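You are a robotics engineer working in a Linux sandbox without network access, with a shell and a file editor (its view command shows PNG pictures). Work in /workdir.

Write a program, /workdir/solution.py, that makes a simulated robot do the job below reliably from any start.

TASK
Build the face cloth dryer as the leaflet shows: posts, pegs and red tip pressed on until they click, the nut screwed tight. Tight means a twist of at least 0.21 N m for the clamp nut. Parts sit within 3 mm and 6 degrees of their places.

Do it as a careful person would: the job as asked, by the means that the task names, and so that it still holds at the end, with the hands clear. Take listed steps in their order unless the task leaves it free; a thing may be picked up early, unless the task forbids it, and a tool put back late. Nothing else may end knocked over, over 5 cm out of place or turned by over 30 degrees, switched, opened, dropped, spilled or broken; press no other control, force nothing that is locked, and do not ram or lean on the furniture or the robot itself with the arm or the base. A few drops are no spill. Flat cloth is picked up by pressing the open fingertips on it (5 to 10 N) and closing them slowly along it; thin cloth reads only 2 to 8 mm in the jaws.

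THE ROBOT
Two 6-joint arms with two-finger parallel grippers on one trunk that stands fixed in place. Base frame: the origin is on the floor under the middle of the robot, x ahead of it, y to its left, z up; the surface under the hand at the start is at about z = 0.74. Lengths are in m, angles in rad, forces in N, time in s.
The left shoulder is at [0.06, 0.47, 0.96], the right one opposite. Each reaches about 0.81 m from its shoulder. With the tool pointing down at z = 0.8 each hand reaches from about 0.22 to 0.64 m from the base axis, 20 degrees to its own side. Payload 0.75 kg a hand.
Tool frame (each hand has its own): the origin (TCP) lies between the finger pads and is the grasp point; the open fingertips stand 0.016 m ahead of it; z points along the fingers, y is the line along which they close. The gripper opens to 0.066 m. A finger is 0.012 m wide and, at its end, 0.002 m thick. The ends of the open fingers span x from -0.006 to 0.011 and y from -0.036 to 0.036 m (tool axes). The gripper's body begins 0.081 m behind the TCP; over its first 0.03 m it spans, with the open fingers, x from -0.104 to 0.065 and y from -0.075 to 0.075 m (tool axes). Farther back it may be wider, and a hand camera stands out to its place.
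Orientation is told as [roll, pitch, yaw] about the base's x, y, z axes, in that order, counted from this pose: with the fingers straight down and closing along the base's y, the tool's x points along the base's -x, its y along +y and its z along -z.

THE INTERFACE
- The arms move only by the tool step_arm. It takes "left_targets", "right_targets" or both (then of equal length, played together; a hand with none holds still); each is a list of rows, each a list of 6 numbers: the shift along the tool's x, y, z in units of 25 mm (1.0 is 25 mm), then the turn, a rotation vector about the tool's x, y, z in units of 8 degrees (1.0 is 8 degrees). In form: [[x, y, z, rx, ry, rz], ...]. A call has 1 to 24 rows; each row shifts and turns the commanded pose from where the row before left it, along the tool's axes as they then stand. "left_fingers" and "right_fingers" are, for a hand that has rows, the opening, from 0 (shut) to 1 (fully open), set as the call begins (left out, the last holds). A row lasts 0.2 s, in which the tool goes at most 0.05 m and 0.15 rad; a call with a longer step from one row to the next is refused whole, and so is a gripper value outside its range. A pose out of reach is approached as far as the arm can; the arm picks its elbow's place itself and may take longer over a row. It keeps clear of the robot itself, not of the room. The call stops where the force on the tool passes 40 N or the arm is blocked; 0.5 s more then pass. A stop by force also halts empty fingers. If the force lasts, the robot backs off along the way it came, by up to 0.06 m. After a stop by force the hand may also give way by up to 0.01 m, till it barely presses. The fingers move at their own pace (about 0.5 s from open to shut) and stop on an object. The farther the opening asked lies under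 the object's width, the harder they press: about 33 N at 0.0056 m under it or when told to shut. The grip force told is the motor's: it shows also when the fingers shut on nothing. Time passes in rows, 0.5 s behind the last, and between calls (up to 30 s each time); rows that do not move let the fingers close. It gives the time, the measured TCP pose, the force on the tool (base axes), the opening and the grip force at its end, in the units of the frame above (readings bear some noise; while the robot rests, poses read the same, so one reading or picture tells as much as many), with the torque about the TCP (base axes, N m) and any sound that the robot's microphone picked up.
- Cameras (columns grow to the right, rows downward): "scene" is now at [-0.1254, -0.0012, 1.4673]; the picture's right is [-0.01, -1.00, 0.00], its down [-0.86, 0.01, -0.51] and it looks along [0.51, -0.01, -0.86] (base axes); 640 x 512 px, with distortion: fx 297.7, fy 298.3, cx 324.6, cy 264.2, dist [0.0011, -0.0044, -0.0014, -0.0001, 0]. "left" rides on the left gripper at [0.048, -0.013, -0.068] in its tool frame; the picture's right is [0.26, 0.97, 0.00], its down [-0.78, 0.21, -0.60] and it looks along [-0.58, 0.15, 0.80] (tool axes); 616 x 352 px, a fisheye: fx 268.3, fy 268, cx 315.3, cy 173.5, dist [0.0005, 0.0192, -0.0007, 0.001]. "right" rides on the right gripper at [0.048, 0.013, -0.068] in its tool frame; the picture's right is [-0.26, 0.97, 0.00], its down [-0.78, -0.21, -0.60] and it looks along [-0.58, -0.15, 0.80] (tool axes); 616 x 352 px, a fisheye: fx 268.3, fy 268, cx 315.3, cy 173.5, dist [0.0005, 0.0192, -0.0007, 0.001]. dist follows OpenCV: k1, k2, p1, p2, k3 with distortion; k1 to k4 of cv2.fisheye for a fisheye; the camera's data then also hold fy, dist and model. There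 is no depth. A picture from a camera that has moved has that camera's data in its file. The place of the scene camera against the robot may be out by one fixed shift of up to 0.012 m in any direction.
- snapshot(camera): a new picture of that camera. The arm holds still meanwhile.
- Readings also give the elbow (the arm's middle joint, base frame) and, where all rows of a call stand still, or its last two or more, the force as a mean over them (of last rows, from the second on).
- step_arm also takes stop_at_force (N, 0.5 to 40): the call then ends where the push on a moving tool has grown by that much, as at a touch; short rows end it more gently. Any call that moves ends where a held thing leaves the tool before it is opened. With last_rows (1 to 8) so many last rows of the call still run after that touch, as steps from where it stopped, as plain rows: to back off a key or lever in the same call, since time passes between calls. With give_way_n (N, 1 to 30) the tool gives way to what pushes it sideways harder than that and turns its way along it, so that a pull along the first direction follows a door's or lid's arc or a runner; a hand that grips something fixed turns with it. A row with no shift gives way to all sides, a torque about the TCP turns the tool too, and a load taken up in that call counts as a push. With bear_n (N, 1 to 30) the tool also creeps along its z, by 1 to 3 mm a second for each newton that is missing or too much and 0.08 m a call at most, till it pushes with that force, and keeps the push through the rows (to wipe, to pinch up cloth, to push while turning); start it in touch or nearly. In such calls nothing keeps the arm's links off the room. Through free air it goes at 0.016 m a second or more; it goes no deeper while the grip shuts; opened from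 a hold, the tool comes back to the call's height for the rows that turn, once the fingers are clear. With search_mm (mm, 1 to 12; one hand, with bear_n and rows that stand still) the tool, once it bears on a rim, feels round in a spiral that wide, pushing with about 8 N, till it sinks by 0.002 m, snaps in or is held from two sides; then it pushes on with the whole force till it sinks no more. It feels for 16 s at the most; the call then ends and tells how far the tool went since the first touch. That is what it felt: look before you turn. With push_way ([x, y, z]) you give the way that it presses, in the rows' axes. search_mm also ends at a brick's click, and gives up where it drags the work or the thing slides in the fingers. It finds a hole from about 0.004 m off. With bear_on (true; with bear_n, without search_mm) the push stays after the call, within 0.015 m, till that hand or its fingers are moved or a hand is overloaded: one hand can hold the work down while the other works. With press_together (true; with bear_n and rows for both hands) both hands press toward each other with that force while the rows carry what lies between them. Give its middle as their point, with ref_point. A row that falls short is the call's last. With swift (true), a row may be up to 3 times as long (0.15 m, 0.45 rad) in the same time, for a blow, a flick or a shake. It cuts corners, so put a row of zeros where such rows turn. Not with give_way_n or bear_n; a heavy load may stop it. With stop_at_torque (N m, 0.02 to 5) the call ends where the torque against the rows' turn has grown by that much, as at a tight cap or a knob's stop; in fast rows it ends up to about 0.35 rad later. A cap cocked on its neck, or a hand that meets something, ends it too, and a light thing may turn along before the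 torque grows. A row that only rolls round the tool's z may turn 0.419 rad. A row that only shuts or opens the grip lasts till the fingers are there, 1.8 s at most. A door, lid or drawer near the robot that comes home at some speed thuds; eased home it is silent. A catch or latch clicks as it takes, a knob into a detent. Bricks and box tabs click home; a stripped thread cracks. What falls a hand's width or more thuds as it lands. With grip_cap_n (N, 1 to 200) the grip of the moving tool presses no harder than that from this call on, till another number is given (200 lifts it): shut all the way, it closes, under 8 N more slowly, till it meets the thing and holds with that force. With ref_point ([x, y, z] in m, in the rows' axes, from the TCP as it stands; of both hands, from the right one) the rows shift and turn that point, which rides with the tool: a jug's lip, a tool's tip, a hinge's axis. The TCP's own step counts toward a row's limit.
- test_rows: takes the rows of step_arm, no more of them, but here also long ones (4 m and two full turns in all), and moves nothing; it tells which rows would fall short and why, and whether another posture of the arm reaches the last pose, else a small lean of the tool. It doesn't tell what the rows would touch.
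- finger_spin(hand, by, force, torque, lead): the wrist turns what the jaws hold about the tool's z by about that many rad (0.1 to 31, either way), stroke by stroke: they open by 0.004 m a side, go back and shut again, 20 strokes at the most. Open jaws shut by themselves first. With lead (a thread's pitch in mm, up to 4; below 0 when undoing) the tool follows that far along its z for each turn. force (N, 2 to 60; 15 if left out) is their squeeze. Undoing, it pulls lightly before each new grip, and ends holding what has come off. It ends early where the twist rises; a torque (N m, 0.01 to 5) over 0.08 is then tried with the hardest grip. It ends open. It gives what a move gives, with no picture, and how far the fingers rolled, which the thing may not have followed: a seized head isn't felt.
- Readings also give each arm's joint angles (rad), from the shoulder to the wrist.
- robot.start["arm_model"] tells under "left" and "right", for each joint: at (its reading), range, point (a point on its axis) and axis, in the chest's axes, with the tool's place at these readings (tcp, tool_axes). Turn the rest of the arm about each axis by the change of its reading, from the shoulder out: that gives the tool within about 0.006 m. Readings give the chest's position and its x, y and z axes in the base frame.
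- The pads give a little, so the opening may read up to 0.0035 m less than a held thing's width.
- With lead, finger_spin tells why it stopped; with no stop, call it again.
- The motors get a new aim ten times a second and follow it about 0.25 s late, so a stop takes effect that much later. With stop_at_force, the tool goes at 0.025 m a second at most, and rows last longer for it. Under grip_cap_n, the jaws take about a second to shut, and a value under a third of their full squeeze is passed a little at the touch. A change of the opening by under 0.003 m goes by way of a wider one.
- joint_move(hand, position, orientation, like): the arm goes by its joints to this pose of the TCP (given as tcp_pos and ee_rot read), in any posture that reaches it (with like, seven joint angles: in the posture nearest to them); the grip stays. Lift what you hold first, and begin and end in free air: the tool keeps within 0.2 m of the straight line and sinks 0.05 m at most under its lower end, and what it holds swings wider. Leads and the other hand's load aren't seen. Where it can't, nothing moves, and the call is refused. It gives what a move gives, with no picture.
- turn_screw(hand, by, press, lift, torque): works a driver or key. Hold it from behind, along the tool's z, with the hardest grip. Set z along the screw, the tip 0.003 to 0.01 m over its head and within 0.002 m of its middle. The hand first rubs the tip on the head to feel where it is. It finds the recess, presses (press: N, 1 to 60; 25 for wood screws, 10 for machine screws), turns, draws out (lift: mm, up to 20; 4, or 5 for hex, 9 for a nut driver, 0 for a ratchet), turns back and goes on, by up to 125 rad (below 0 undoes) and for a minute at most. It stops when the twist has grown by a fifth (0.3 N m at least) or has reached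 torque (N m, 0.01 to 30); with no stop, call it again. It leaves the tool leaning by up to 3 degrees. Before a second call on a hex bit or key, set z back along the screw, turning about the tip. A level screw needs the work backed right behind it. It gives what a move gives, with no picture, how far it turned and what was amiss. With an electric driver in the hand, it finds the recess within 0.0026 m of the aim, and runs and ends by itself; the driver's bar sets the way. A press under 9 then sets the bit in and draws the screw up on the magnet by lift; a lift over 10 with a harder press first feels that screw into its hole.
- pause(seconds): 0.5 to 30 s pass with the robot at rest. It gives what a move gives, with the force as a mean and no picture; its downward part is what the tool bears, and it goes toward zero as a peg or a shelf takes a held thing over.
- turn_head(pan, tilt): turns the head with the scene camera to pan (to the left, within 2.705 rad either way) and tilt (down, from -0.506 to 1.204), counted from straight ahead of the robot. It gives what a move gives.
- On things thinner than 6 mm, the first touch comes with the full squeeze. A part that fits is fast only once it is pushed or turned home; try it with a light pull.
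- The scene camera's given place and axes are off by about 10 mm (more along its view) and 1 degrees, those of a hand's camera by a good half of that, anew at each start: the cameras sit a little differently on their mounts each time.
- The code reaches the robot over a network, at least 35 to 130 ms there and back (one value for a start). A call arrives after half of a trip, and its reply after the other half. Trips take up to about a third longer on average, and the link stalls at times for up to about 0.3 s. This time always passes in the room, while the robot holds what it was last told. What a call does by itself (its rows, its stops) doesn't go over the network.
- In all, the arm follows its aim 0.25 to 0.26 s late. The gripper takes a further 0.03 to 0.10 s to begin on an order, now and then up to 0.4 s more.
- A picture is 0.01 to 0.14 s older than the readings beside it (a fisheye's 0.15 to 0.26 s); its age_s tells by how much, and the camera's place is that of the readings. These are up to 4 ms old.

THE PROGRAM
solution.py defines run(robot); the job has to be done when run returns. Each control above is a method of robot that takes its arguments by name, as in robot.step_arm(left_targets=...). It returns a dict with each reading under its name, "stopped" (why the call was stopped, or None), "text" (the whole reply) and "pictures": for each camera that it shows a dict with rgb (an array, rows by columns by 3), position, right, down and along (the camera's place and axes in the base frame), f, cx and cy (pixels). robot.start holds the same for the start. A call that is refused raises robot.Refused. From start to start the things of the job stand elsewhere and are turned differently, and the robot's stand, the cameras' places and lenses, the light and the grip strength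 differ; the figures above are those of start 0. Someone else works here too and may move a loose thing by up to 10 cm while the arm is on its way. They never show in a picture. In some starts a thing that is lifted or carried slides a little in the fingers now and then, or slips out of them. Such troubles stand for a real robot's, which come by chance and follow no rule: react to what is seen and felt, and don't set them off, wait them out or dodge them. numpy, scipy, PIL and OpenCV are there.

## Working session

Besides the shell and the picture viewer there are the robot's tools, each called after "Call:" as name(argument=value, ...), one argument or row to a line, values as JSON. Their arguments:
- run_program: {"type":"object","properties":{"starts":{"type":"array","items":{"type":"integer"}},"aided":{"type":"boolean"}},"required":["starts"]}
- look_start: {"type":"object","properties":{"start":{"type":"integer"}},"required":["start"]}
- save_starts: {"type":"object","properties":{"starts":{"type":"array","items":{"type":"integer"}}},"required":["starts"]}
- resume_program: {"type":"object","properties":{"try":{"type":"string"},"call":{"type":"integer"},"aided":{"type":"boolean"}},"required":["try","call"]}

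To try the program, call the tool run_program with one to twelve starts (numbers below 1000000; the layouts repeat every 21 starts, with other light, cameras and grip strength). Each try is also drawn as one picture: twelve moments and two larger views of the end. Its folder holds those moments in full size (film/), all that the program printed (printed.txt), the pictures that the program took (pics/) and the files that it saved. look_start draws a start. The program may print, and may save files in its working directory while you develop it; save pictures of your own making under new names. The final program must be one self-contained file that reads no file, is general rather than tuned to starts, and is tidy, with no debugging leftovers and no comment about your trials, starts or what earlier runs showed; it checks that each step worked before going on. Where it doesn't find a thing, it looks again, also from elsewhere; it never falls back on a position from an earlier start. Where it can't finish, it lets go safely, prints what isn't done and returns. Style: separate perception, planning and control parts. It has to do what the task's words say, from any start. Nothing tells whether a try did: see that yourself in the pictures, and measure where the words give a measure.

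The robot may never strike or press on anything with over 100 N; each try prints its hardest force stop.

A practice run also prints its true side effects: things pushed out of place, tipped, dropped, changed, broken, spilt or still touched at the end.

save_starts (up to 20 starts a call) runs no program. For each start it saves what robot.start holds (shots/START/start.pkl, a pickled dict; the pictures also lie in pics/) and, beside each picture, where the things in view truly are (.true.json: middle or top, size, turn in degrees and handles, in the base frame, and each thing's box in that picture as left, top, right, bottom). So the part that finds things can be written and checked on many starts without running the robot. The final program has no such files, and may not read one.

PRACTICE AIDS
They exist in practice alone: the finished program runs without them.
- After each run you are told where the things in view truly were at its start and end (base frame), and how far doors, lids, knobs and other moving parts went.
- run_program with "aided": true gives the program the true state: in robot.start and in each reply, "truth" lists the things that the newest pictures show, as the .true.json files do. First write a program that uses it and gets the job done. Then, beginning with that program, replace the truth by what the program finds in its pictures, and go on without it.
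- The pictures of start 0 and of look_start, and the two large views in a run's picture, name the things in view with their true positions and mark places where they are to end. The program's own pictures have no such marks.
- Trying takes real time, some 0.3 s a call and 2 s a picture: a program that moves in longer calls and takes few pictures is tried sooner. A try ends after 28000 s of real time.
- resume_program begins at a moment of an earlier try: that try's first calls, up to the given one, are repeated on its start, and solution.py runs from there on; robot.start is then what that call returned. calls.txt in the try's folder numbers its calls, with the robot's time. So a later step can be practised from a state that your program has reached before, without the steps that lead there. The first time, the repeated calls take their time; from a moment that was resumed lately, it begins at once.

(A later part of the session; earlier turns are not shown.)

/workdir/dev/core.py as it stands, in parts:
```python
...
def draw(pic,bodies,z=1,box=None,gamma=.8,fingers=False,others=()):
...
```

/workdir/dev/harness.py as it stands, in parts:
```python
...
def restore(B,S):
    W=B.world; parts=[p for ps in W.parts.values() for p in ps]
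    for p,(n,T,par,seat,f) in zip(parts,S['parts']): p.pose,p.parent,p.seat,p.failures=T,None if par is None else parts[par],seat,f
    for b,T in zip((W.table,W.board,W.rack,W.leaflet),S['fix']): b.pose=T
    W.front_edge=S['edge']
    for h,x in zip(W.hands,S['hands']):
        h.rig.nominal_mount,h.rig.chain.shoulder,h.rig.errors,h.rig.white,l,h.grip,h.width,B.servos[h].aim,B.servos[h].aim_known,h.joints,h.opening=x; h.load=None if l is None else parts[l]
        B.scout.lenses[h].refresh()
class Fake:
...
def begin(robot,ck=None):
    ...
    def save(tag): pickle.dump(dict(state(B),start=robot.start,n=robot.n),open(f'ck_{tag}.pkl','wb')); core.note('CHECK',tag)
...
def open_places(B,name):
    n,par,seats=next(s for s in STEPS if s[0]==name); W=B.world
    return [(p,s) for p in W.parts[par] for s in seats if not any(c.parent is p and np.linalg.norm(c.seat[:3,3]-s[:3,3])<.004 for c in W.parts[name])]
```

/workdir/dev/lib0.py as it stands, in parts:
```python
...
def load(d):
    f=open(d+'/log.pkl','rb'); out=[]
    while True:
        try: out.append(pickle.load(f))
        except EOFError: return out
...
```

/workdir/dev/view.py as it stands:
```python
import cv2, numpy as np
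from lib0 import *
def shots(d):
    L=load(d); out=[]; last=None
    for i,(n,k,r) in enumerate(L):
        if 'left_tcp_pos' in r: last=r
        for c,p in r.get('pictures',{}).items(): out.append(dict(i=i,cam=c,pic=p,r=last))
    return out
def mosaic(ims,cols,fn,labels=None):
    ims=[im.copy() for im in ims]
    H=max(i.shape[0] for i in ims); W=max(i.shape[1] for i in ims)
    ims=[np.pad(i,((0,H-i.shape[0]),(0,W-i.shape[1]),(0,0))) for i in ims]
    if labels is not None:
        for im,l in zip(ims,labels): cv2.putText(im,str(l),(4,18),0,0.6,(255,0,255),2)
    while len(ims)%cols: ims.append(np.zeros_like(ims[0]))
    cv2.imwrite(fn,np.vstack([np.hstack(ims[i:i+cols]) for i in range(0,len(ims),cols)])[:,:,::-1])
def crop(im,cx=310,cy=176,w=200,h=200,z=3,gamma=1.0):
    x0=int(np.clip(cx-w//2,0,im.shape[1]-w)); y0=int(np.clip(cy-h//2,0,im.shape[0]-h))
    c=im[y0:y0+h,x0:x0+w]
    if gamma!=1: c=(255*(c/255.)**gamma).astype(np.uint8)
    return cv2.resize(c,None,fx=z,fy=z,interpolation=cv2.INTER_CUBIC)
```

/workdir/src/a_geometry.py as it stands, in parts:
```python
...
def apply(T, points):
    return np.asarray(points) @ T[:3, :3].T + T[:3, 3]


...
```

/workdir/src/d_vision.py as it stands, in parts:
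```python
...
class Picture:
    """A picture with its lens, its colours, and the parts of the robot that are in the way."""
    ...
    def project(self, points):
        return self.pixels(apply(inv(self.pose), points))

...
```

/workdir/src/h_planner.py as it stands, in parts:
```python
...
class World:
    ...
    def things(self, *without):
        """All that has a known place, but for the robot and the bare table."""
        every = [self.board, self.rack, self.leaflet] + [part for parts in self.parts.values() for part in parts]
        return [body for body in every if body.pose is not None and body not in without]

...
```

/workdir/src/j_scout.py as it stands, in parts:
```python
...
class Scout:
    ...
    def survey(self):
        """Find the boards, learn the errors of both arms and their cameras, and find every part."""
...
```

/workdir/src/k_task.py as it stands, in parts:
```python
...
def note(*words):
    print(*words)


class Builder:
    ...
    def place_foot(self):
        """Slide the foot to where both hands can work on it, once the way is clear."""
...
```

```bash
cd /workdir; cat dev/core.py dev/harness.py dev/t23.py
```

```text
"""dev: executes the src modules in one namespace"""
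import glob,sys,os,pickle,time
sys.path.insert(0,'/workdir/dev')
from view import shots,mosaic,crop
from lib0 import load,Log,extra
for _f in sorted(glob.glob('/workdir/src/[a-z]_*.py')): exec(compile(open(_f).read(),_f,'exec'))
np.set_printoptions(precision=3,suppress=True,linewidth=200)
def tcp_of(r,h):
    a=r[h+'_ee_rot']; return frame(rz(a[2])@ry(a[1])@rx(a[0])@np.diag([-1.,1,-1]),r[h+'_tcp_pos'])
def q_of(r,h,ch):
    s=-1 if h=='left' else 1
    return ch.nearest(tcp_of(r,h),np.array(r[h+'_joint angles'])[[0,1,3,4,5,6]]*[s,1,1,s,1,s])
def rigs_of(start):
    R={h:Rig(inv(tcp_of(start,h))@camera_frame(start['pictures'][h]),Chain((.06,y,.96))) for h,y in (('left',.47),('right',-.47))}
    R['scene']=Rig(camera_frame(start['pictures']['scene'])); return R
def pic_of(s,R):
    h=s['cam']
    return Picture(s['pic'],R[h]) if h=='scene' else Picture(s['pic'],R[h],q_of(s['r'],h,R[h].chain),s['r'][h+'_opening'])
def draw(pic,bodies,z=1,box=None,gamma=.8,fingers=False,others=()):
    a=[Edges(pic,b.shape,b.pose,in_the_way(pic,b,list(bodies)+list(others))).pixels for b in bodies if b.pose is not None]
    if fingers: a+=[Edges(pic,FINGER,pic.tool@f,known=pic.in_lens).pixels for f in finger_frames(pic.opening)]
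    a=np.vstack(a+[np.zeros((0,2))])
    if box=='auto' and len(a): box=(*np.maximum(a.min(0).astype(int)-10,0),*(a.max(0).astype(int)+11))
    if box is None or box=='auto': box=(0,0,*pic.size)
    x0,y0,x1,y1=box; im=(255*(pic.rgb[y0:y1,x0:x1]/255.)**gamma).astype(np.uint8)
    if z>20: z=z/max(im.shape)
    im=cv2.resize(im,None,fx=z,fy=z,interpolation=cv2.INTER_CUBIC)
    for u in a: cv2.circle(im,tuple((((u-[x0,y0]+.5)*z-.5)*16).astype(int).tolist()),8 if z<1.6 else 14,(255,0,255),-1,cv2.LINE_AA,4)
    return im
def darkmask(P):
    m=np.mean([cv2.morphologyEx((cv2.blur(p.rgb.max(2),(3,3))<0.42*np.percentile(p.rgb.max(2),75)).astype(np.uint8),cv2.MORPH_OPEN,np.ones((11,11),np.uint8)) for p in P],0)>.6
    m=cv2.dilate(m.astype(np.uint8),np.ones((9,9),np.uint8))==0
    for p in P: p.clear=p.in_lens&m
def table_white(P):
    f=np.vstack([cv2.blur(p.rgb,(3,3))[p.clear][::5] for p in P]).astype(float)+4; c=np.log(f[:,[0,2]]/f[:,1:2])
    k=(np.abs(c-[-.05,-.12])<[.3,.2]).all(1)&(f[:,1]>70); return np.median(f[k],0)
def defaults(f):
    import inspect; return {k:float(v.default) for k,v in inspect.signature(f).parameters.items()}
def dims(build,par,groups,free=None,iters=(3,2,1.5,1.2,1.2),psig=2.):
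    """groups: list of dict(T=pose, obs=[(pic, A, B)], cov); the shape's pose in a picture is A@T@B"""
    par=dict(par); free=free or list(par); p0=dict(par); nf=len(free)
    for g in groups: g.setdefault('T0',g['T'])
    for rng in iters:
        sh=build(**par); alt=[]
        for k in free:
            for e in (0.02,-0.02,0.005,-0.005):
                s2=build(**{**par,k:par[k]+e})
                if len(s2.centre)==len(sh.centre): break
            alt.append((s2,e))
        Js=[];offs=[];ws=[]; N=nf+6*len(groups)
        for v,g in enumerate(groups):
            for pic,A,B,known,bl in g['obs']:
                T=A@g['T']@B; E=Edges(pic,sh,T,bl,known=known)
                if len(E)<5: continue
                off,w=pic.find_edges(E.pixels,E.normals,rng); J=np.zeros((len(E),N))
                J[:,nf+6*v:nf+6*v+6]=E.response((A@g['T'])[:3,3])@np.kron(np.eye(2),A[:3,:3]); eye=apply(inv(T),pic.pose[:3,3])
                for j,(s2,e) in enumerate(alt):
                    c=((apply(T,s2.edges_from(eye)[0][E.index])-E.points)*E.gradient).sum(1)/e; J[:,j]=np.where(np.abs(c)>30,0,c)
                Js.append(J);offs.append(off);ws.append(w)
        J=np.vstack(Js);off=np.concatenate(offs);w=np.concatenate(ws); x=np.zeros(N)
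        P=block_diag(np.eye(nf)/psig**2,*[np.linalg.inv(g['cov']) for g in groups]); d=np.r_[[par[k]-p0[k] for k in free],np.concatenate([offset(g['T'],g['T0']) for g in groups])]
        for it in range(6):
            r=off-J@x; ww=w/(1+(r/(rng*.35))**2); H=J.T@(J*ww[:,None])+P; x=np.linalg.solve(H,J.T@(ww*off)-P@d)
        for j,k in enumerate(free): par[k]+=x[j]
        for v,g in enumerate(groups): g['T']=nudge(g['T'],x[nf+6*v:nf+6*v+6])
    sd=np.sqrt(np.diag(np.linalg.inv(H)))*0.4
    print(build.__name__,', '.join('%s=%.2f'%(k,par[k])+('(%.1f)'%sd[j] if sd[j]>.15 else '') for j,k in enumerate(free)),'| mad %.2f'%np.median(np.abs(r[w>.5])))
    return par
def rigs0(start):
    R=rigs_of(start)
    for h,(e,w) in pickle.load(open('/workdir/dev/rig0.pkl','rb')).items(): R[h].errors=e; R[h].white=w
    return R
"""dev: runs the Builder with logging, checkpoints and resume"""
import sys; sys.path.insert(0,'/workdir/dev')
import os; os.environ['OPENBLAS_NUM_THREADS']='1'
import core, traceback
from core import *
cv2.setNumThreads(1)
class Counter(Log):
    n=0
    def __getattr__(s,name):
        f=Log.__getattr__(s,name)
        def g(**k):
            s.n+=1; return f(**k)
        return g
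def state(B):
    W=B.world; parts=[p for ps in W.parts.values() for p in ps]
    return dict(parts=[(p.name,p.pose,parts.index(p.parent) if p.parent else None,p.seat,p.failures) for p in parts],
        fix=[b.pose for b in (W.table,W.board,W.rack,W.leaflet)],edge=W.front_edge,
        hands=[(h.rig.nominal_mount,h.rig.chain.shoulder,h.rig.errors,h.rig.white,parts.index(h.load) if h.load else None,h.grip,h.width,B.servos[h].aim,B.servos[h].aim_known,h.joints,h.opening) for h in W.hands])
def restore(B,S):
    W=B.world; parts=[p for ps in W.parts.values() for p in ps]
    for p,(n,T,par,seat,f) in zip(parts,S['parts']): p.pose,p.parent,p.seat,p.failures=T,None if par is None else parts[par],seat,f
    for b,T in zip((W.table,W.board,W.rack,W.leaflet),S['fix']): b.pose=T
    W.front_edge=S['edge']
    for h,x in zip(W.hands,S['hands']):
        h.rig.nominal_mount,h.rig.chain.shoulder,h.rig.errors,h.rig.white,l,h.grip,h.width,B.servos[h].aim,B.servos[h].aim_known,h.joints,h.opening=x; h.load=None if l is None else parts[l]
        B.scout.lenses[h].refresh()
class Fake:
    Refused=Exception
    def __init__(s,start): s.start=start
def offline(d,tag):
    S=pickle.load(open(f'{d}/ck_{tag}.pkl','rb')); B=Builder(Fake(S['start'])); restore(B,S); return B
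def begin(robot,ck=None):
    robot=Counter(robot); out=open('notes.txt','w',buffering=1)
    core.note=lambda *w:print('[%d %.0fs %.0fc]'%(robot.n,robot.last['time'],time.process_time()),*w,file=out)
    core.print=lambda *w,**k:(core.note('!!',*w),print(*w))
    S=ck and pickle.load(open(ck,'rb'))
    if S: robot.start=S['start']; robot.n=S['n']
    B=Builder(robot)
    if S: restore(B,S)
    def save(tag): pickle.dump(dict(state(B),start=robot.start,n=robot.n),open(f'ck_{tag}.pkl','wb')); core.note('CHECK',tag)
    B.save=save; fits=open('fits.pkl','wb'); m=B.scout.measure
    def measure(pictures,doubts,**k):
        before=state(B); r=m(pictures,doubts,**k); parts=[p for ps in B.world.parts.values() for p in ps]
        pickle.dump(dict(n=robot.n,before=before,after=state(B),doubts={parts.index(b):c for b,c in doubts.items()},k=k,pics=[([h.rig for h in B.world.hands].index(p.rig),p.joints_read,p.opening,p.jitter) for p in pictures],r=r),fits); fits.flush(); return r
    B.scout.measure=measure
    return B
def open_places(B,name):
    n,par,seats=next(s for s in STEPS if s[0]==name); W=B.world
    return [(p,s) for p in W.parts[par] for s in seats if not any(c.parent is p and np.linalg.norm(c.seat[:3,3]-s[:3,3])<.004 for c in W.parts[name])]
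from harness import *
st=pickle.load(open('../shots/0/start.pkl','rb')); B=Builder(Fake(st)); W=B.world
F=pickle.load(open('found0.pkl','rb'))
W.rack.pose=shift(.379,-.257,.748); W.board.pose=F[1][1]; W.leaflet.pose=shift(.708,-.316,.742); W.front_edge=.295; W.table.pose=shift(.295,0,.74); B.scout._expect_posts()
t=time.time()
for h in W.hands: print(find_path(h,h.rest,W.obstacles()+[B.scout._layer(150)]+h.other.bodies(),.295,B.rng),time.time()-t); h.joints=h.rest
lo,hi=B.scout._corners(); cells=grid([*lo,.74],[*hi,.74],.025).reshape(-1,3)
V=B.planner.survey_views(W.hands,B.scout.lenses,cells,14,W.obstacles()+[B.scout._layer(55)]); print(time.time()-t)
for h,Q in V.items():
    for q in Q:
        p=find_path(h,q,W.obstacles()+[B.scout._layer(55)]+h.other.bodies(),.295,B.rng); h.joints=q; print(h.name,q,h.tool[:3,3],p and len(p),'%.1f'%(time.time()-t))
    h.joints=h.rest
k={}
for n,T in F[2:]:
    n={'tip':'red tip'}.get(n,n); p=W.parts[n][k.get(n,0)]; k[n]=k.get(n,0)+1; p.pose=T
W.parts['hub'][0].pose=shift(.659,.112,.748); W.parts['cover'][0].pose=shift(.463,.146,.748); W.parts['nut'][0].pose=shift(.355,.391,.74); W.parts['red tip'][0].pose=shift(.565,.12,.748)
site=B.planner.foot_site(); print(site)
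for ps in W.parts.values():
    for p in ps:
        t=time.time(); c=[B.planner.pickings(h,p) for h in W.hands]; print(p.name,[(round(float(x.costs.min()),2),int(np.isfinite(x.costs).sum())) for x in c],'%.2fs'%(time.time()-t))
W.foot.pose=shift(*site)
for name,par,seats in STEPS:
    places=[(p,s) for p in W.parts[par] for s in seats]; t=time.time(); L=B.planner.prospects(W.parts[name][0],[p.pose@s for p,s in places])
    r=B.planner.best_pick(W.parts[name],L[-1])
    print(name,[[round(float(l[h].min()),2) for h in W.hands] for l in L],'pick %.2f'%r[0],r[2] and r[2].hand.name,'%.1fs'%(time.time()-t))
    for q,(p,s) in zip(W.parts[name],places): q.pose,q.parent=p.pose@s,p
```

Call:
run_program(
  starts=[0],
)

```text
start 0: the program ran to its end; ended at 75 s after 37 calls; force stops 0; side effects: none; picture: runs/011_start0/film.png
truly, at the start (base frame, m): dryer foot middle [0.587, -0.046, 0.758], turned -85.0 degrees; drip dish middle [0.577, 0.288, 0.757], turned 2.0 degrees; arm hub middle [0.663, 0.113, 0.766], turned 81.0 degrees; dryer arm middle [0.403, -0.279, 0.753], turned -86.0 degrees; dryer arm middle [0.343, -0.253, 0.745], turned 91.0 degrees; dryer arm middle [0.451, -0.291, 0.753], turned 148.0 degrees; dryer arm middle [0.319, -0.477, 0.742], turned -56.0 degrees; dryer arm middle [0.621, -0.257, 0.753], turned -68.0 degrees; dryer arm middle [0.404, -0.095, 0.745], turned -131.0 degrees; hub cover middle [0.467, 0.147, 0.756], turned 58.0 degrees; short post middle [0.468, 0.335, 0.814], turned -90.0 degrees; post coupler middle [0.416, 0.026, 0.759], turned -106.0 degrees; threaded post middle [0.468, 0.275, 0.829], turned -90.0 degrees; hanging peg middle [0.628, -0.379, 0.755], turned 73.0 degrees; hanging peg middle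 [0.558, -0.197, 0.747], turned 14.0 degrees; hanging peg middle [0.625, -0.2, 0.747], turned 67.0 degrees
truly, at the end (base frame, m): dryer foot middle [0.587, -0.046, 0.758], turned -85.0 degrees; drip dish middle [0.577, 0.288, 0.757], turned 2.0 degrees; arm hub middle [0.663, 0.113, 0.766], turned 81.0 degrees; dryer arm middle [0.403, -0.279, 0.753], turned -86.0 degrees; dryer arm middle [0.343, -0.253, 0.745], turned 91.0 degrees; dryer arm middle [0.451, -0.291, 0.753], turned 148.0 degrees; dryer arm middle [0.319, -0.477, 0.742], turned -56.0 degrees; dryer arm middle [0.621, -0.257, 0.753], turned -68.0 degrees; dryer arm middle [0.404, -0.095, 0.745], turned -131.0 degrees; hub cover middle [0.467, 0.147, 0.756], turned 58.0 degrees; short post middle [0.468, 0.335, 0.814], turned -90.0 degrees; post coupler middle [0.416, 0.026, 0.759], turned -106.0 degrees; threaded post middle [0.468, 0.275, 0.829], turned -90.0 degrees; hanging peg middle [0.628, -0.379, 0.755], turned 73.0 degrees; hanging peg middle [0.558, -0.197, 0.747], turned 14.0 degrees; hanging peg middle [0.625, -0.2, 0.747], turned 67.0 degrees
```

```bash
cd /workdir/runs/011_start0; cat notes.txt; ls; tail -3 calls.txt
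```

```text
[37 75s 28c] CHECK survey
[37 75s 28c] board [510.749 231.832 751.445] [-0.  0.  1.]
[37 75s 28c] rack [ 506.541 -368.759  751.409] [-0.  0.  1.]
[37 75s 28c] leaflet [ 793.623 -320.427  873.147] [-0.  0.  1.]
[37 75s 28c] foot [582.314 -50.745 757.4  ] [ 0.01 -0.    1.  ]
[37 75s 28c] dish [574.761 284.307 756.943] [ 0.01 -0.    1.  ]
[37 75s 28c] short post [465.122 331.061 814.673] [ 0.01 -0.    1.  ]
[37 75s 28c] coupler [412.635  23.843 759.248] [-0. -0.  1.]
[37 75s 28c] threaded post [464.515 270.677 828.324] [ 0. -0.  1.]
[37 75s 28c] hub [659.614 108.547 766.343] [ 0. -0.  1.]
[37 75s 28c] arm [ 397.8   -281.821  753.177] [-0.01  1.    0.03]
[37 75s 28c] arm [ 445.778 -294.82   752.979] [ 0.  1. -0.]
[37 75s 28c] arm [ 616.106 -261.17   752.749] [ 0.    1.   -0.02]
[37 75s 28c] arm [ 337.724 -255.948  745.15 ] [ 0.    1.   -0.02]
[37 75s 28c] arm [399.981 -98.133 744.466] [-0.01  1.   -0.01]
[37 75s 28c] arm [ 310.73  -477.962  743.284] [0.04 1.   0.09]
[37 75s 28c] cover [463.569 143.814 756.973] [ 0.   -0.01  1.  ]
[37 75s 28c] nut [356.27  390.228 747.85 ] [-0.02  0.01  1.  ]
[37 75s 28c] red tip [565.843 117.347 755.32 ] [0.04 0.04 1.  ]
[37 75s 28c] peg [ 621.6   -383.13   753.827] [-0.13  0.99 -0.  ]
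[37 75s 28c] peg [ 668.291 -335.358  754.086] [-0.3   0.95 -0.13]
[37 75s 28c] peg [ 683.91  -417.008  747.801] [0.23 0.97 0.13]
[37 75s 28c] peg [ 552.902 -201.3    746.768] [-0.06  1.    0.02]
[37 75s 28c] peg [ 322.065 -410.694  749.811] [-0.01  0.99  0.16]
[37 75s 28c] peg [ 619.936 -203.882  746.734] [-0.08  1.    0.  ]
calls.txt
ck_survey.pkl
film
film.png
fits.pkl
log.pkl
notes.txt
pics
printed.txt
solution.py
35 71.3 s step_arm
36 71.4 s snapshot
37 75.3 s step_arm
```

View /workdir/runs/011_start0/film.png

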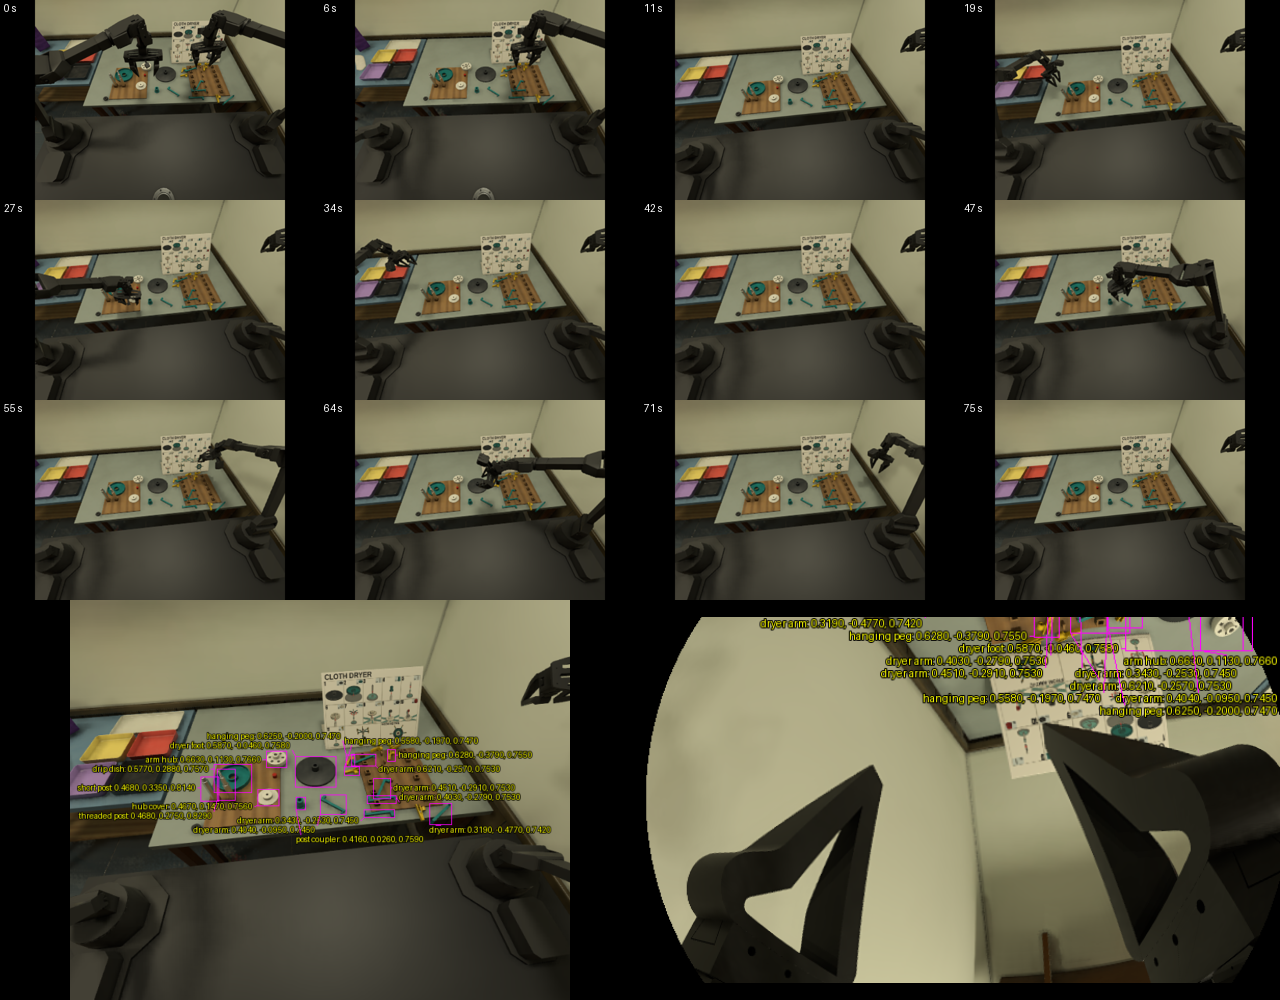

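```bash
cd /workdir; cat dev/lib0.py dev/view.py; cat >> dev/harness.py <<'EOF'
def stages(robot,ck=None,until=None):
    """run the job from a checkpoint, saving one after each step"""
    B=begin(robot,ck); W=B.world
    try:
        if not ck: B.scout.survey(); B.save('survey')
        if until=='survey': return B
        if not W.parts['dish'][0].parent and not (ck and 'foot' in ck): B.place_foot(); B.save('foot')
        if until=='foot': return B
        for name,par,seats in STEPS:
            while open_places(B,name):
                B.add(name,open_places(B,name)); tag=name.replace(' ','')+str(sum(p.parent is not None for p in W.parts[name])); B.save(tag)
                if until==tag: return B
    except Exception: core.note(traceback.format_exc()); print(traceback.format_exc()[-600:])
    return B
EOF
cat > solution.py <<'EOF'
import sys; sys.path.insert(0,'/workdir/dev')
from harness import *
def run(robot):
    stages(robot,'/workdir/runs/011_start0/ck_survey.pkl','coupler1')
EOF
```

```text
import numpy as np, os, sys, time, json, pickle
from scipy.spatial.transform import Rotation as Rot
np.set_printoptions(precision=4,suppress=True,linewidth=200)
R0=np.diag([-1.,1,-1])
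def pose(r,h):
    return np.array(r[h+'_tcp_pos']), Rot.from_euler('xyz',r[h+'_ee_rot']).as_matrix()@R0
def rpy(a): return Rot.from_euler('xyz',a).as_matrix()@R0
def rows_to(p,R,p1,R1,n=None,step=0.04,ang=0.13):
    rv=Rot.from_matrix(R.T@R1).as_rotvec()
    if n is None: n=max(1,int(np.ceil(max(np.linalg.norm(p1-p)/step,np.linalg.norm(rv)/ang))))
    rows=[];Rc=R
    for i in range(n):
        d=Rc.T@(p1-p)/n
        rows.append([float(x) for x in list(d/0.025)+list(np.degrees(rv/n)/8)])
        Rc=Rc@Rot.from_rotvec(rv/n).as_matrix()
    return rows
class Log:
    def __init__(s,robot):
        s._r=robot; s.start=robot.start; s.Refused=robot.Refused; s.last=robot.start
        s._f=open('log.pkl','wb'); pickle.dump(('start',{},robot.start),s._f); s._f.flush()
    def __getattr__(s,n):
        f=getattr(s._r,n)
        def g(**k):
            r=f(**k)
            if 'left_tcp_pos' in r: s.last=r
            pickle.dump((n,k,r),s._f); s._f.flush()
            return r
        return g
def load(d):
    f=open(d+'/log.pkl','rb'); out=[]
    while True:
        try: out.append(pickle.load(f))
        except EOFError: return out
def extra(r):
    return [l for l in r['text'].split('\n') if not l.startswith(('left_','right_','chest','head','time','left joints','right joints'))]
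import cv2, numpy as np
from lib0 import *
def shots(d):
    L=load(d); out=[]; last=None
    for i,(n,k,r) in enumerate(L):
        if 'left_tcp_pos' in r: last=r
        for c,p in r.get('pictures',{}).items(): out.append(dict(i=i,cam=c,pic=p,r=last))
    return out
def mosaic(ims,cols,fn,labels=None):
    ims=[im.copy() for im in ims]
    H=max(i.shape[0] for i in ims); W=max(i.shape[1] for i in ims)
    ims=[np.pad(i,((0,H-i.shape[0]),(0,W-i.shape[1]),(0,0))) for i in ims]
    if labels is not None:
        for im,l in zip(ims,labels): cv2.putText(im,str(l),(4,18),0,0.6,(255,0,255),2)
    while len(ims)%cols: ims.append(np.zeros_like(ims[0]))
    cv2.imwrite(fn,np.vstack([np.hstack(ims[i:i+cols]) for i in range(0,len(ims),cols)])[:,:,::-1])
def crop(im,cx=310,cy=176,w=200,h=200,z=3,gamma=1.0):
    x0=int(np.clip(cx-w//2,0,im.shape[1]-w)); y0=int(np.clip(cy-h//2,0,im.shape[0]-h))
    c=im[y0:y0+h,x0:x0+w]
    if gamma!=1: c=(255*(c/255.)**gamma).astype(np.uint8)
    return cv2.resize(c,None,fx=z,fy=z,interpolation=cv2.INTER_CUBIC)
```

Call:
resume_program(
  try="011_start0",
  call=37,
)

```text
start 0: the program ran to its end; ended at 474 s after 210 calls; force stops 0; side effects: none; picture: runs/012_start0/film.png
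truly, at the start (base frame, m): dryer foot middle [0.587, -0.046, 0.758], turned -85.0 degrees; drip dish middle [0.577, 0.288, 0.757], turned 2.0 degrees; arm hub middle [0.663, 0.113, 0.766], turned 81.0 degrees; dryer arm middle [0.403, -0.279, 0.753], turned -86.0 degrees; dryer arm middle [0.343, -0.253, 0.745], turned 91.0 degrees; dryer arm middle [0.451, -0.291, 0.753], turned 148.0 degrees; dryer arm middle [0.319, -0.477, 0.742], turned -56.0 degrees; dryer arm middle [0.621, -0.257, 0.753], turned -68.0 degrees; dryer arm middle [0.404, -0.095, 0.745], turned -131.0 degrees; hub cover middle [0.467, 0.147, 0.756], turned 58.0 degrees; short post middle [0.468, 0.335, 0.814], turned -90.0 degrees; post coupler middle [0.416, 0.026, 0.759], turned -106.0 degrees; threaded post middle [0.468, 0.275, 0.829], turned -90.0 degrees; hanging peg middle [0.628, -0.379, 0.755], turned 73.0 degrees; hanging peg middle [0.558, -0.197, 0.747], turned 14.0 degrees; hanging peg middle [0.625, -0.2, 0.747], turned 67.0 degrees
truly, at the end (base frame, m): dryer foot middle [0.404, -0.123, 0.758], turned -85.0 degrees; drip dish middle [0.404, -0.123, 0.761], turned 49.0 degrees; arm hub middle [0.663, 0.113, 0.766], turned 81.0 degrees; dryer arm middle [0.403, -0.279, 0.753], turned -86.0 degrees; dryer arm middle [0.343, -0.253, 0.745], turned 91.0 degrees; dryer arm middle [0.451, -0.291, 0.753], turned 148.0 degrees; dryer arm middle [0.319, -0.477, 0.742], turned -56.0 degrees; dryer arm middle [0.621, -0.257, 0.753], turned -68.0 degrees; dryer arm middle [0.41, -0.597, 0.745], turned 162.0 degrees; hub cover middle [0.467, 0.147, 0.756], turned 58.0 degrees; short post middle [0.377, -0.005, 0.749], turned -74.0 degrees; post coupler middle [0.44, -0.099, 0.771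], turned -37.0 degrees; threaded post middle [0.468, 0.275, 0.829], turned -90.0 degrees; hanging peg middle [0.628, -0.379, 0.755], turned 73.0 degrees; hanging peg middle [0.558, -0.197, 0.747], turned 14.0 degrees; hanging peg middle [0.625, -0.2, 0.747], turned 67.0 degrees
```

```bash
cd /workdir/runs/012_start0; cat notes.txt | cut -c1-400
```

```text
[37 75s 2c] site [ 0.395 -0.121  0.74 ] from [ 0.582 -0.051  0.739]
[39 81s 2c]   look arm 0.82 [ 0.2  0.9  0.3  0.4 -0.1 -0.3]
[42 85s 2c]   grip arm right miss [ 1.2  1.1 -0.2] width 9.0/9.9
[51 103s 2c]   look foot 0.56 [ 0.6  1.2  0.1  0.2 -1.6 -0.1]
[56 109s 3c]   grip foot right miss [-0.6  0.8 -0.2] width 29.7/29.2
[67 124s 3c]   foot 0.50 [ 0.402 -0.126  0.74 ]
[70 130s 3c]   look foot 0.77 [-0.2  0.2 -0.8 -0.7  1.8  1.4]
[75 136s 3c]   grip foot right miss [-0.5 -0.6 -0.7] width 29.7/29.2
[86 147s 3c]   foot 0.71 [ 0.4   -0.125  0.739]
[86 147s 3c] CHECK foot
[86 147s 3c]  pick dish 0.78 left [[0.39, 0.0]]
[88 152s 3c]   look dish 0.84 [ 0.1 -0.7 -0.3 -0.4  0.1 -0.2]
[94 160s 3c]   grip dish left miss [-0.4  0.3  1. ] width 38.3/40.6
[101 176s 4c]   joint [0.81 0.95] [ 0.8  0.8  1.6  0.  -0.2 -0.3] [ 1.3 -1.8 -1.3  0.5 -0.1 -0.1]
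[104 178s 4c]   joint [0.81 0.92] [ 1.4 -0.2 -0.4 -0.  -0.  -0.5] [-0.   0.2 -0.5 -0.1  0.4  0.1]
[108 183s 4c]   before [ 2.3  0.8 23.8 -0.  -0.2 -0.2]
[109 193s 4c]   after  [ 0.5  1.2  2.7 -0.4  2.8 -2.3] 193s ['the left tool went since the first touch: [-0.0019, 0.0011, -0.019]', 'stopped in row 8 (left hand): it sank and bears again, or is held from two sides; the commanded pose is now the measured one']
[111 193s 4c]   joint [0.78 0.75] [ 0.9  0.8  0.2  1.8  0.7 -0.4] [ 0.3  0.2  1.  -0.6 -0.9  0.2]
[111 193s 4c]   seen   [ 0.4  0.2  1.9 -0.4 -0.1 -2.9]
[115 196s 4c]   final  [ 1.3  0.1  2.1 -0.1 -0.9 -3.1] [0.77 0.72] [ 0.401 -0.126  0.75 ]
[115 196s 4c] CHECK dish1
[115 196s 5c]  pick short post 0.47 left [[0.32, 0.18], [0.32, 0.18], [0.32, 0.18]]
[120 206s 5c]   look short post 0.83 [ 0.8  0.3  0.5  0.1 -0.3 -0.2]
[127 215s 5c]   grip short post left miss [ 0.8  0.7 -0.3] width 18.1/19.0
[128 216s 5c]   direct 0.32 handover 1.85
[132 224s 5c]   joint [0.68 0.75] [-1.2 -0.7 -0.6 -0.7  1.7 -0.2] [-1.8  1.4 -0.2  0.1  0.3 -0. ]
[135 225s 5c]   joint [0.67 0.82] [ 1.4 -0.1 -0.1  0.1  0.  -0.5] [ 0.2 -0.3  0.6 -0.1  0.5 -0.3]
[139 230s 5c]   before [-1.8 -1.1 18.5 -0.3  0.6 -0.3]
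[140 249s 5c]   after  [-0.1 11.5 15.2  4.1  0.4 -1.1] 249s ['the left tool went since the first touch: [-0.0008, -0.0003, -0.0023]']
[143 250s 5c]   joint [0.58 0.77] [ 1.8  1.2  1.   1.8  0.1 -0.2] [ 0.1  0.2 -0.  -0.1 -0.  -0. ]
[147 254s 5c]   before [ 0.4  0.4 20.6  0.  -0.5  0.7]
[148 272s 5c]   after  [ 0.7  9.3 14.4  3.4 -0.6 -0.5] 272s ['the left tool went since the first touch: [0.0, -0.0003, -0.0024]']
[151 273s 5c]   joint [0.63 0.81] [ 2.7 -0.8 -1.7 -1.1 -1.5  0.6] [-0.2 -0.   0.4 -0.1  0.1  0.8]
[155 278s 5c]   before [-2.2 -3.9 14.3 -0.7  0.2  0. ]
[156 296s 5c]   after  [-0.   3.1 10.1  2.  -0.6  0.8] 296s ['the left tool went since the first touch: [0.0003, -0.0008, -0.0026]']
[158 296s 6c]   joint [0.62 0.78] [0.3 1.2 0.8 1.4 0.8 0.1] [-0.  -0.1 -0.3  0.1  0.   0. ]
[158 296s 6c]   seen   [-1.1  2.2 11.2  0.5 -0.4  0.8]
[162 299s 6c]   final  [-1.6 -0.2 12.3 -0.7 -0.2  2.5] [0.24 0.8 ] [ 0.401 -0.124  0.77 ]
[162 299s 6c] CHECK shortpost1
[162 299s 6c]  pick coupler 0.06 right [[0.09, 0.0]]
[168 315s 6c]   look coupler 0.12 [ 0.2  0.7  0.1  0.1 -0.2  0.1]
[219 429s 9c]  pick coupler 0.10 right [[0.09, 0.0]]
[221 435s 9c]   look coupler 0.80 [-0.   2.5  0.7  0.6 -0.1 -0.9]
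[227 442s 9c]   grip coupler right miss [-0.9 -0.4 -0.5] width 25.4/26.8
[233 452s 9c]   joint [0.79 0.2 ] [-1.  -0.4  1.1  0.  -0.1 -0.8] [-0.3  1.1 -0.1  0.2  0.4  1.3]
[236 454s 9c]   joint [0.76 0.19] [-1.5  0.4  0.2  0.2  0.2 -1.2] [ 0.1 -0.8  0.  -0.1  0.   1. ]
[240 458s 9c]   before [-0.4  1.2 19.9  0.3  0.2 -0.4]
[241 471s 9c]   after  [ -9.4  -0.4 -42.6   0.4   2.4  -0.5] 471s []
[243 471s 9c]   joint [0.44 0.18] [-1.8 -0.4  0.1 -4.9  2.7  0.4] [ 1.   0.4 -0.4 -0.2 -0.6  0.9]
[243 471s 9c]   seen   [ -7.1  -0.8 -42.2   1.7  -3.2  -1. ]
[247 474s 10c]   final  [ -6.3  -3.3 -45.4   2.1  -2.4  -1.3] [0.17 0.21] [ 0.405 -0.116  0.842]
[247 474s 10c] CHECK coupler1
```

View /workdir/runs/012_start0/film.png

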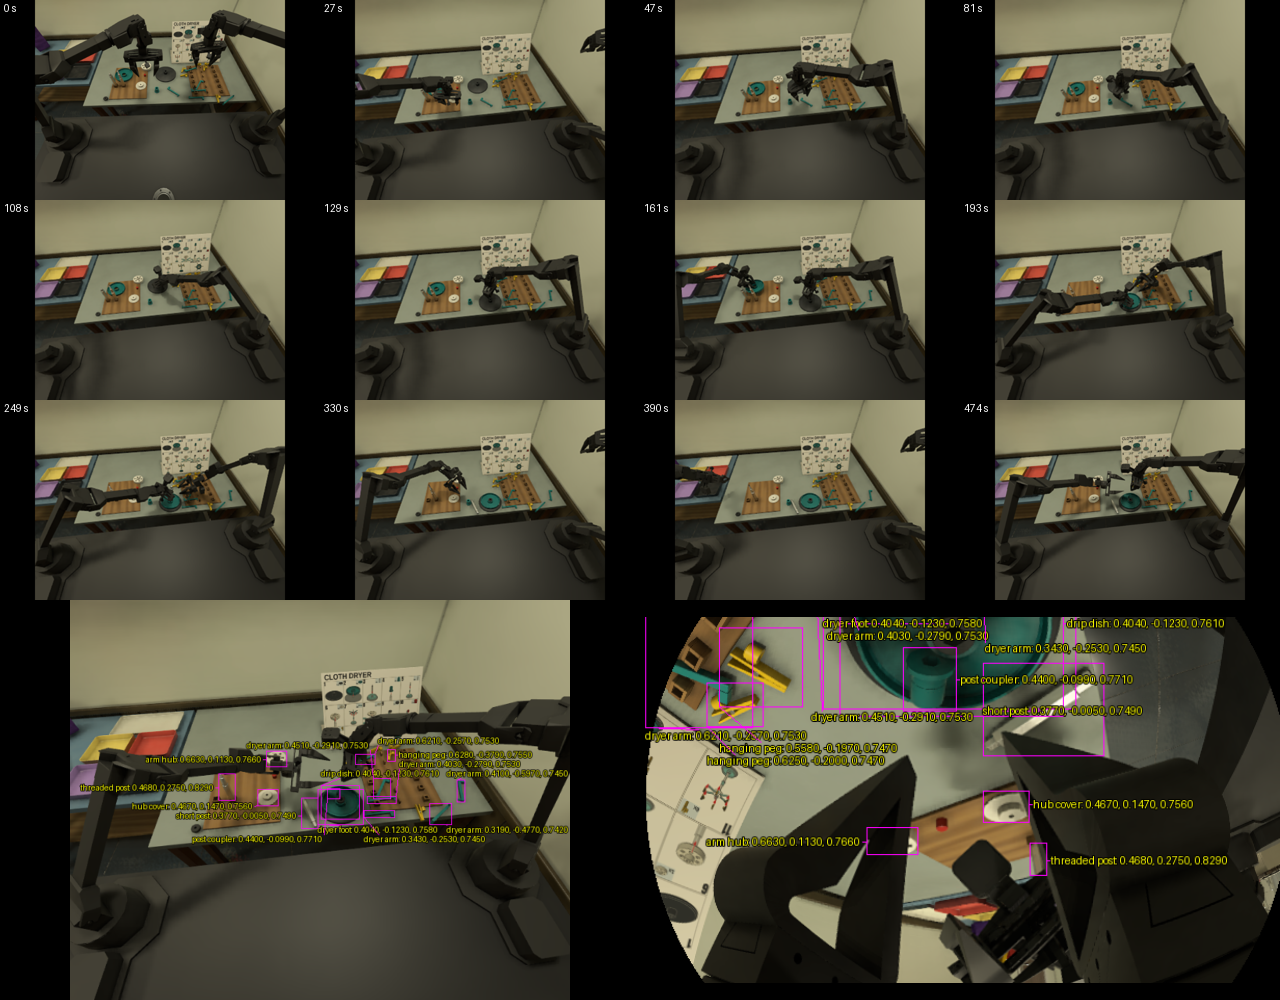

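```bash
cd /workdir; cat > dev/fv.py <<'EOF'
"""usage: fv.py RUN n1 n2 ... [z=size] : draws the fits that ended at these call numbers"""
from harness import *
def fits(d):
    f=open(d+'/fits.pkl','rb'); out=[]
    while True:
        try: out.append(pickle.load(f))
        except EOFError: return out
def rundir(r): return glob.glob('/workdir/runs/%s*'%r)[0]
class Replay:
    def __init__(s,r):
        s.d=rundir(r); s.L=load(s.d); s.F=fits(s.d)
        ck=glob.glob(s.d+'/ck_*.pkl'); st=s.L[0][2]
        n0=int(open(s.d+'/n0').read()) if os.path.exists(s.d+'/n0') else int(open(s.d+'/notes.txt').read().split()[0][1:])
        s.n0=n0; s.B=Builder(Fake(pickle.load(open('/workdir/shots/0/start.pkl','rb'))))
        s.parts=[p for ps in s.B.world.parts.values() for p in ps]
    def call(s,n): return s.L[n-s.n0]
    def fit(s,n,when='after'):
        f=next(f for f in s.F if f['n']==n); restore(s.B,f[when]); H=s.B.world.hands; pics=[]
        for h,q,op,jit in f['pics']:
            m=n
            while H[h].name not in s.call(m)[2].get('pictures',{}): m-=1
            p=Picture(s.call(m)[2]['pictures'][H[h].name],H[h].rig,q,op,H[h].other.bodies())
            if when=='after': p.jitter=jit
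            pics.append(p)
        return f,pics,[s.parts[i] for i in f['doubts']]
if __name__=='__main__':
    R=Replay(sys.argv[1]); o=dict(a.split('=') for a in sys.argv[2:] if '=' in a); ims=[];lab=[]
    for n in [int(a) for a in sys.argv[2:] if '=' not in a]:
        f,pics,bodies=R.fit(n,o.get('when','after'))
        for p in pics:
            box='auto'
            if 'w' in o:
                c=p.project(apply(bodies[0].pose,np.array(eval(o.get('at','[0,0,0]')))*MM)[None])[0].astype(int); w=int(o['w'])//2
                c=np.clip(c,w,p.size-w); box=(c[0]-w,c[1]-w,c[0]+w,c[1]+w)
            if o.get('full'): box=None
            ims.append(draw(p,[] if o.get('raw') else bodies,int(o.get('z',400)),box,gamma=float(o.get('g',.7)),others=R.B.world.things())); lab.append(n)
    mosaic(ims,int(o.get('c',4)),'/workdir/v/a.png',lab)
EOF
python - <<'EOF'
import re
p='/workdir/dev/harness.py'; s=open(p).read()
s=s.replace("    B=Builder(robot)\n    if S: restore","    open('n0','w').write(str(robot.n)); B=Builder(robot)\n    if S: restore"); open(p,'w').write(s)
EOF
cd dev; python fv.py 012 135 143 151 158 z=380 w=170 at=[0,0,20]; python - <<'EOF'
from fv import *
R=Replay('012')
for n in (139,140,141,147,148,155,156):
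    nm,k,r=R.call(n); print(n,nm,{a:b for a,b in k.items() if 'targets' not in a},r['left_tcp_pos'],r['left_ee_rot'],r['left_force'],r['left_wrist_torque'],np.array(r['left_joint angles']),r['stopped'])
print(R.call(140)[2]['text'])
f,p,b=R.fit(135); print(R.B.world.hands[0].grip)
EOF
```

```text
139 step_arm {} [0.3955, -0.1238, 0.8618] [0.127, -0.81, -1.068] [1.3, 0.1, -4.8] [-0.22, 0.02, -0.03] [ 1.1    0.84   0.     1.134 -0.401  0.391  0.394] None
140 step_arm {'bear_n': 20, 'push_way': [0.7110525189133245, -0.040550428766398916, 0.7019686446515094], 'search_mm': 4} [0.397, -0.1299, 0.8578] [0.133, -0.885, -1.091] [-3.9, 8.3, 12.0] [0.06, -0.07, -0.09] [ 1.1    0.848  0.     1.173 -0.538  0.274  0.527] None
141 step_arm {} [0.3955, -0.1228, 0.8584] [0.11, -0.806, -1.04] [0.3, -0.3, 1.1] [-0.29, -0.28, -0.1] [ 1.101  0.843  0.     1.136 -0.41   0.393  0.424] None
147 step_arm {} [0.3945, -0.1235, 0.8624] [0.073, -0.846, -1.01] [-3.7, 9.8, 0.5] [-0.19, 0.04, -0.05] [ 1.098  0.826  0.     1.175 -0.44   0.33   0.476] None
148 step_arm {'bear_n': 20, 'push_way': [0.7328764808434536, -0.002769263668436388, 0.680356079568081], 'search_mm': 4} [0.3958, -0.1271, 0.8555] [0.077, -0.904, -1.037] [-1.7, 0.0, 11.3] [0.27, -0.03, 0.07] [ 1.094  0.838  0.     1.21  -0.564  0.23   0.588] None
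155 step_arm {} [0.3954, -0.1206, 0.8581] [0.071, -0.803, -1.014] [2.5, -6.2, -1.2] [0.17, 0.01, 0.06] [ 1.093  0.836  0.     1.148 -0.351  0.384  0.38 ] None
156 step_arm {'bear_n': 20, 'push_way': [0.7027807912213575, -0.006474547183251792, 0.7113770025303416], 'search_mm': 4} [0.3956, -0.124, 0.8537] [0.052, -0.85, -0.99] [0.9, -3.3, 8.8] [-0.19, 0.04, -0.06] [ 1.094  0.843  0.     1.175 -0.445  0.309  0.497] None
time: 248.7
left_tcp_pos: [0.397, -0.1299, 0.8578]
left_ee_rot: [0.133, -0.885, -1.091]
left_force: [-3.9, 8.3, 12.0]
left_mean force: [-0.61, -0.74, 8.91]
left_wrist_torque: [0.06, -0.07, -0.09]
left_opening: 0.018
left_grasp_force: 33.0
left_joint angles: [1.1, 0.848, 0.0, 1.173, -0.538, 0.274, 0.527]
left_elbow: [0.1789, 0.2359, 1.1141]
right_tcp_pos: [0.4187, -0.1951, 0.8503]
right_ee_rot: [-0.44, 0.89, -2.072]
right_force: [3.6, 0.8, -2.7]
right_mean force: [4.45, 0.94, -3.89]
right_wrist_torque: [0.0, 0.03, 0.07]
right_opening: 0.0661
right_grasp_force: 0.0
right_joint angles: [0.293, 0.489, 0.0, 1.972, 1.325, 0.965, 1.169]
right_elbow: [0.2457, -0.4135, 1.1975]
left joints allow a turn about the tool's z of: [3.665, -2.443]
the left tool went since the first touch: [-0.0008, -0.0003, -0.0023]
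chest position: [-0.0001, 0.0, 0.96]
chest axes: [[1.0, 0.0, 0.0002], [0.0, 1.0, -0.0001], [-0.0002, 0.0001, 1.0]]
head pan, tilt: [-0.099, 0.949]
[[-0.019 -1.    -0.025  0.   ]
 [-0.701 -0.004  0.713 -0.005]
 [-0.713  0.031 -0.7    0.084]
 [ 0.     0.     0.     1.   ]]
```

View /workdir/v/a.png

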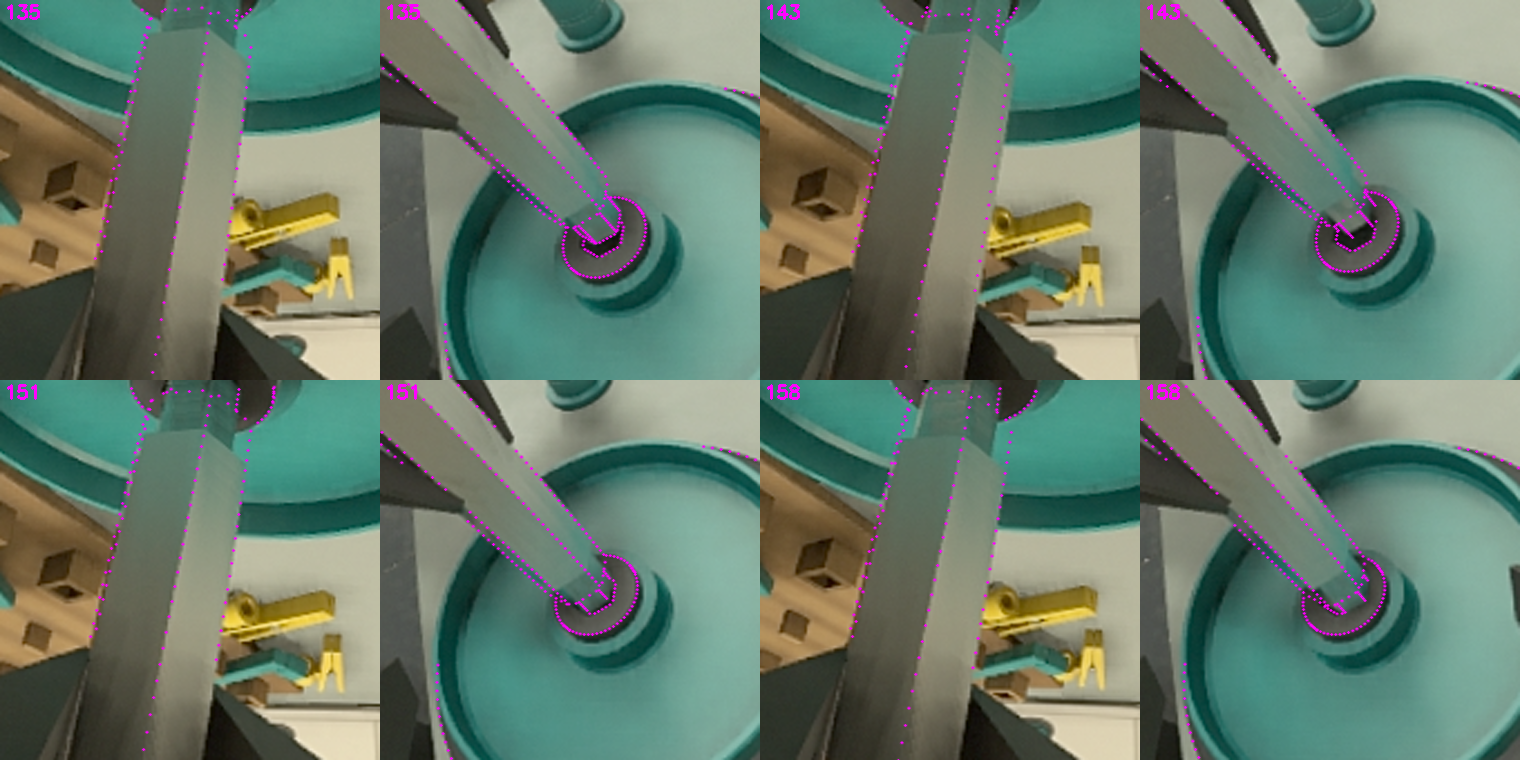

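```bash
cd /workdir/dev; python fv.py 012 132 135 143 158 z=380 w=76 at=[0,0,8] raw=1
```

```text
(no output)
```

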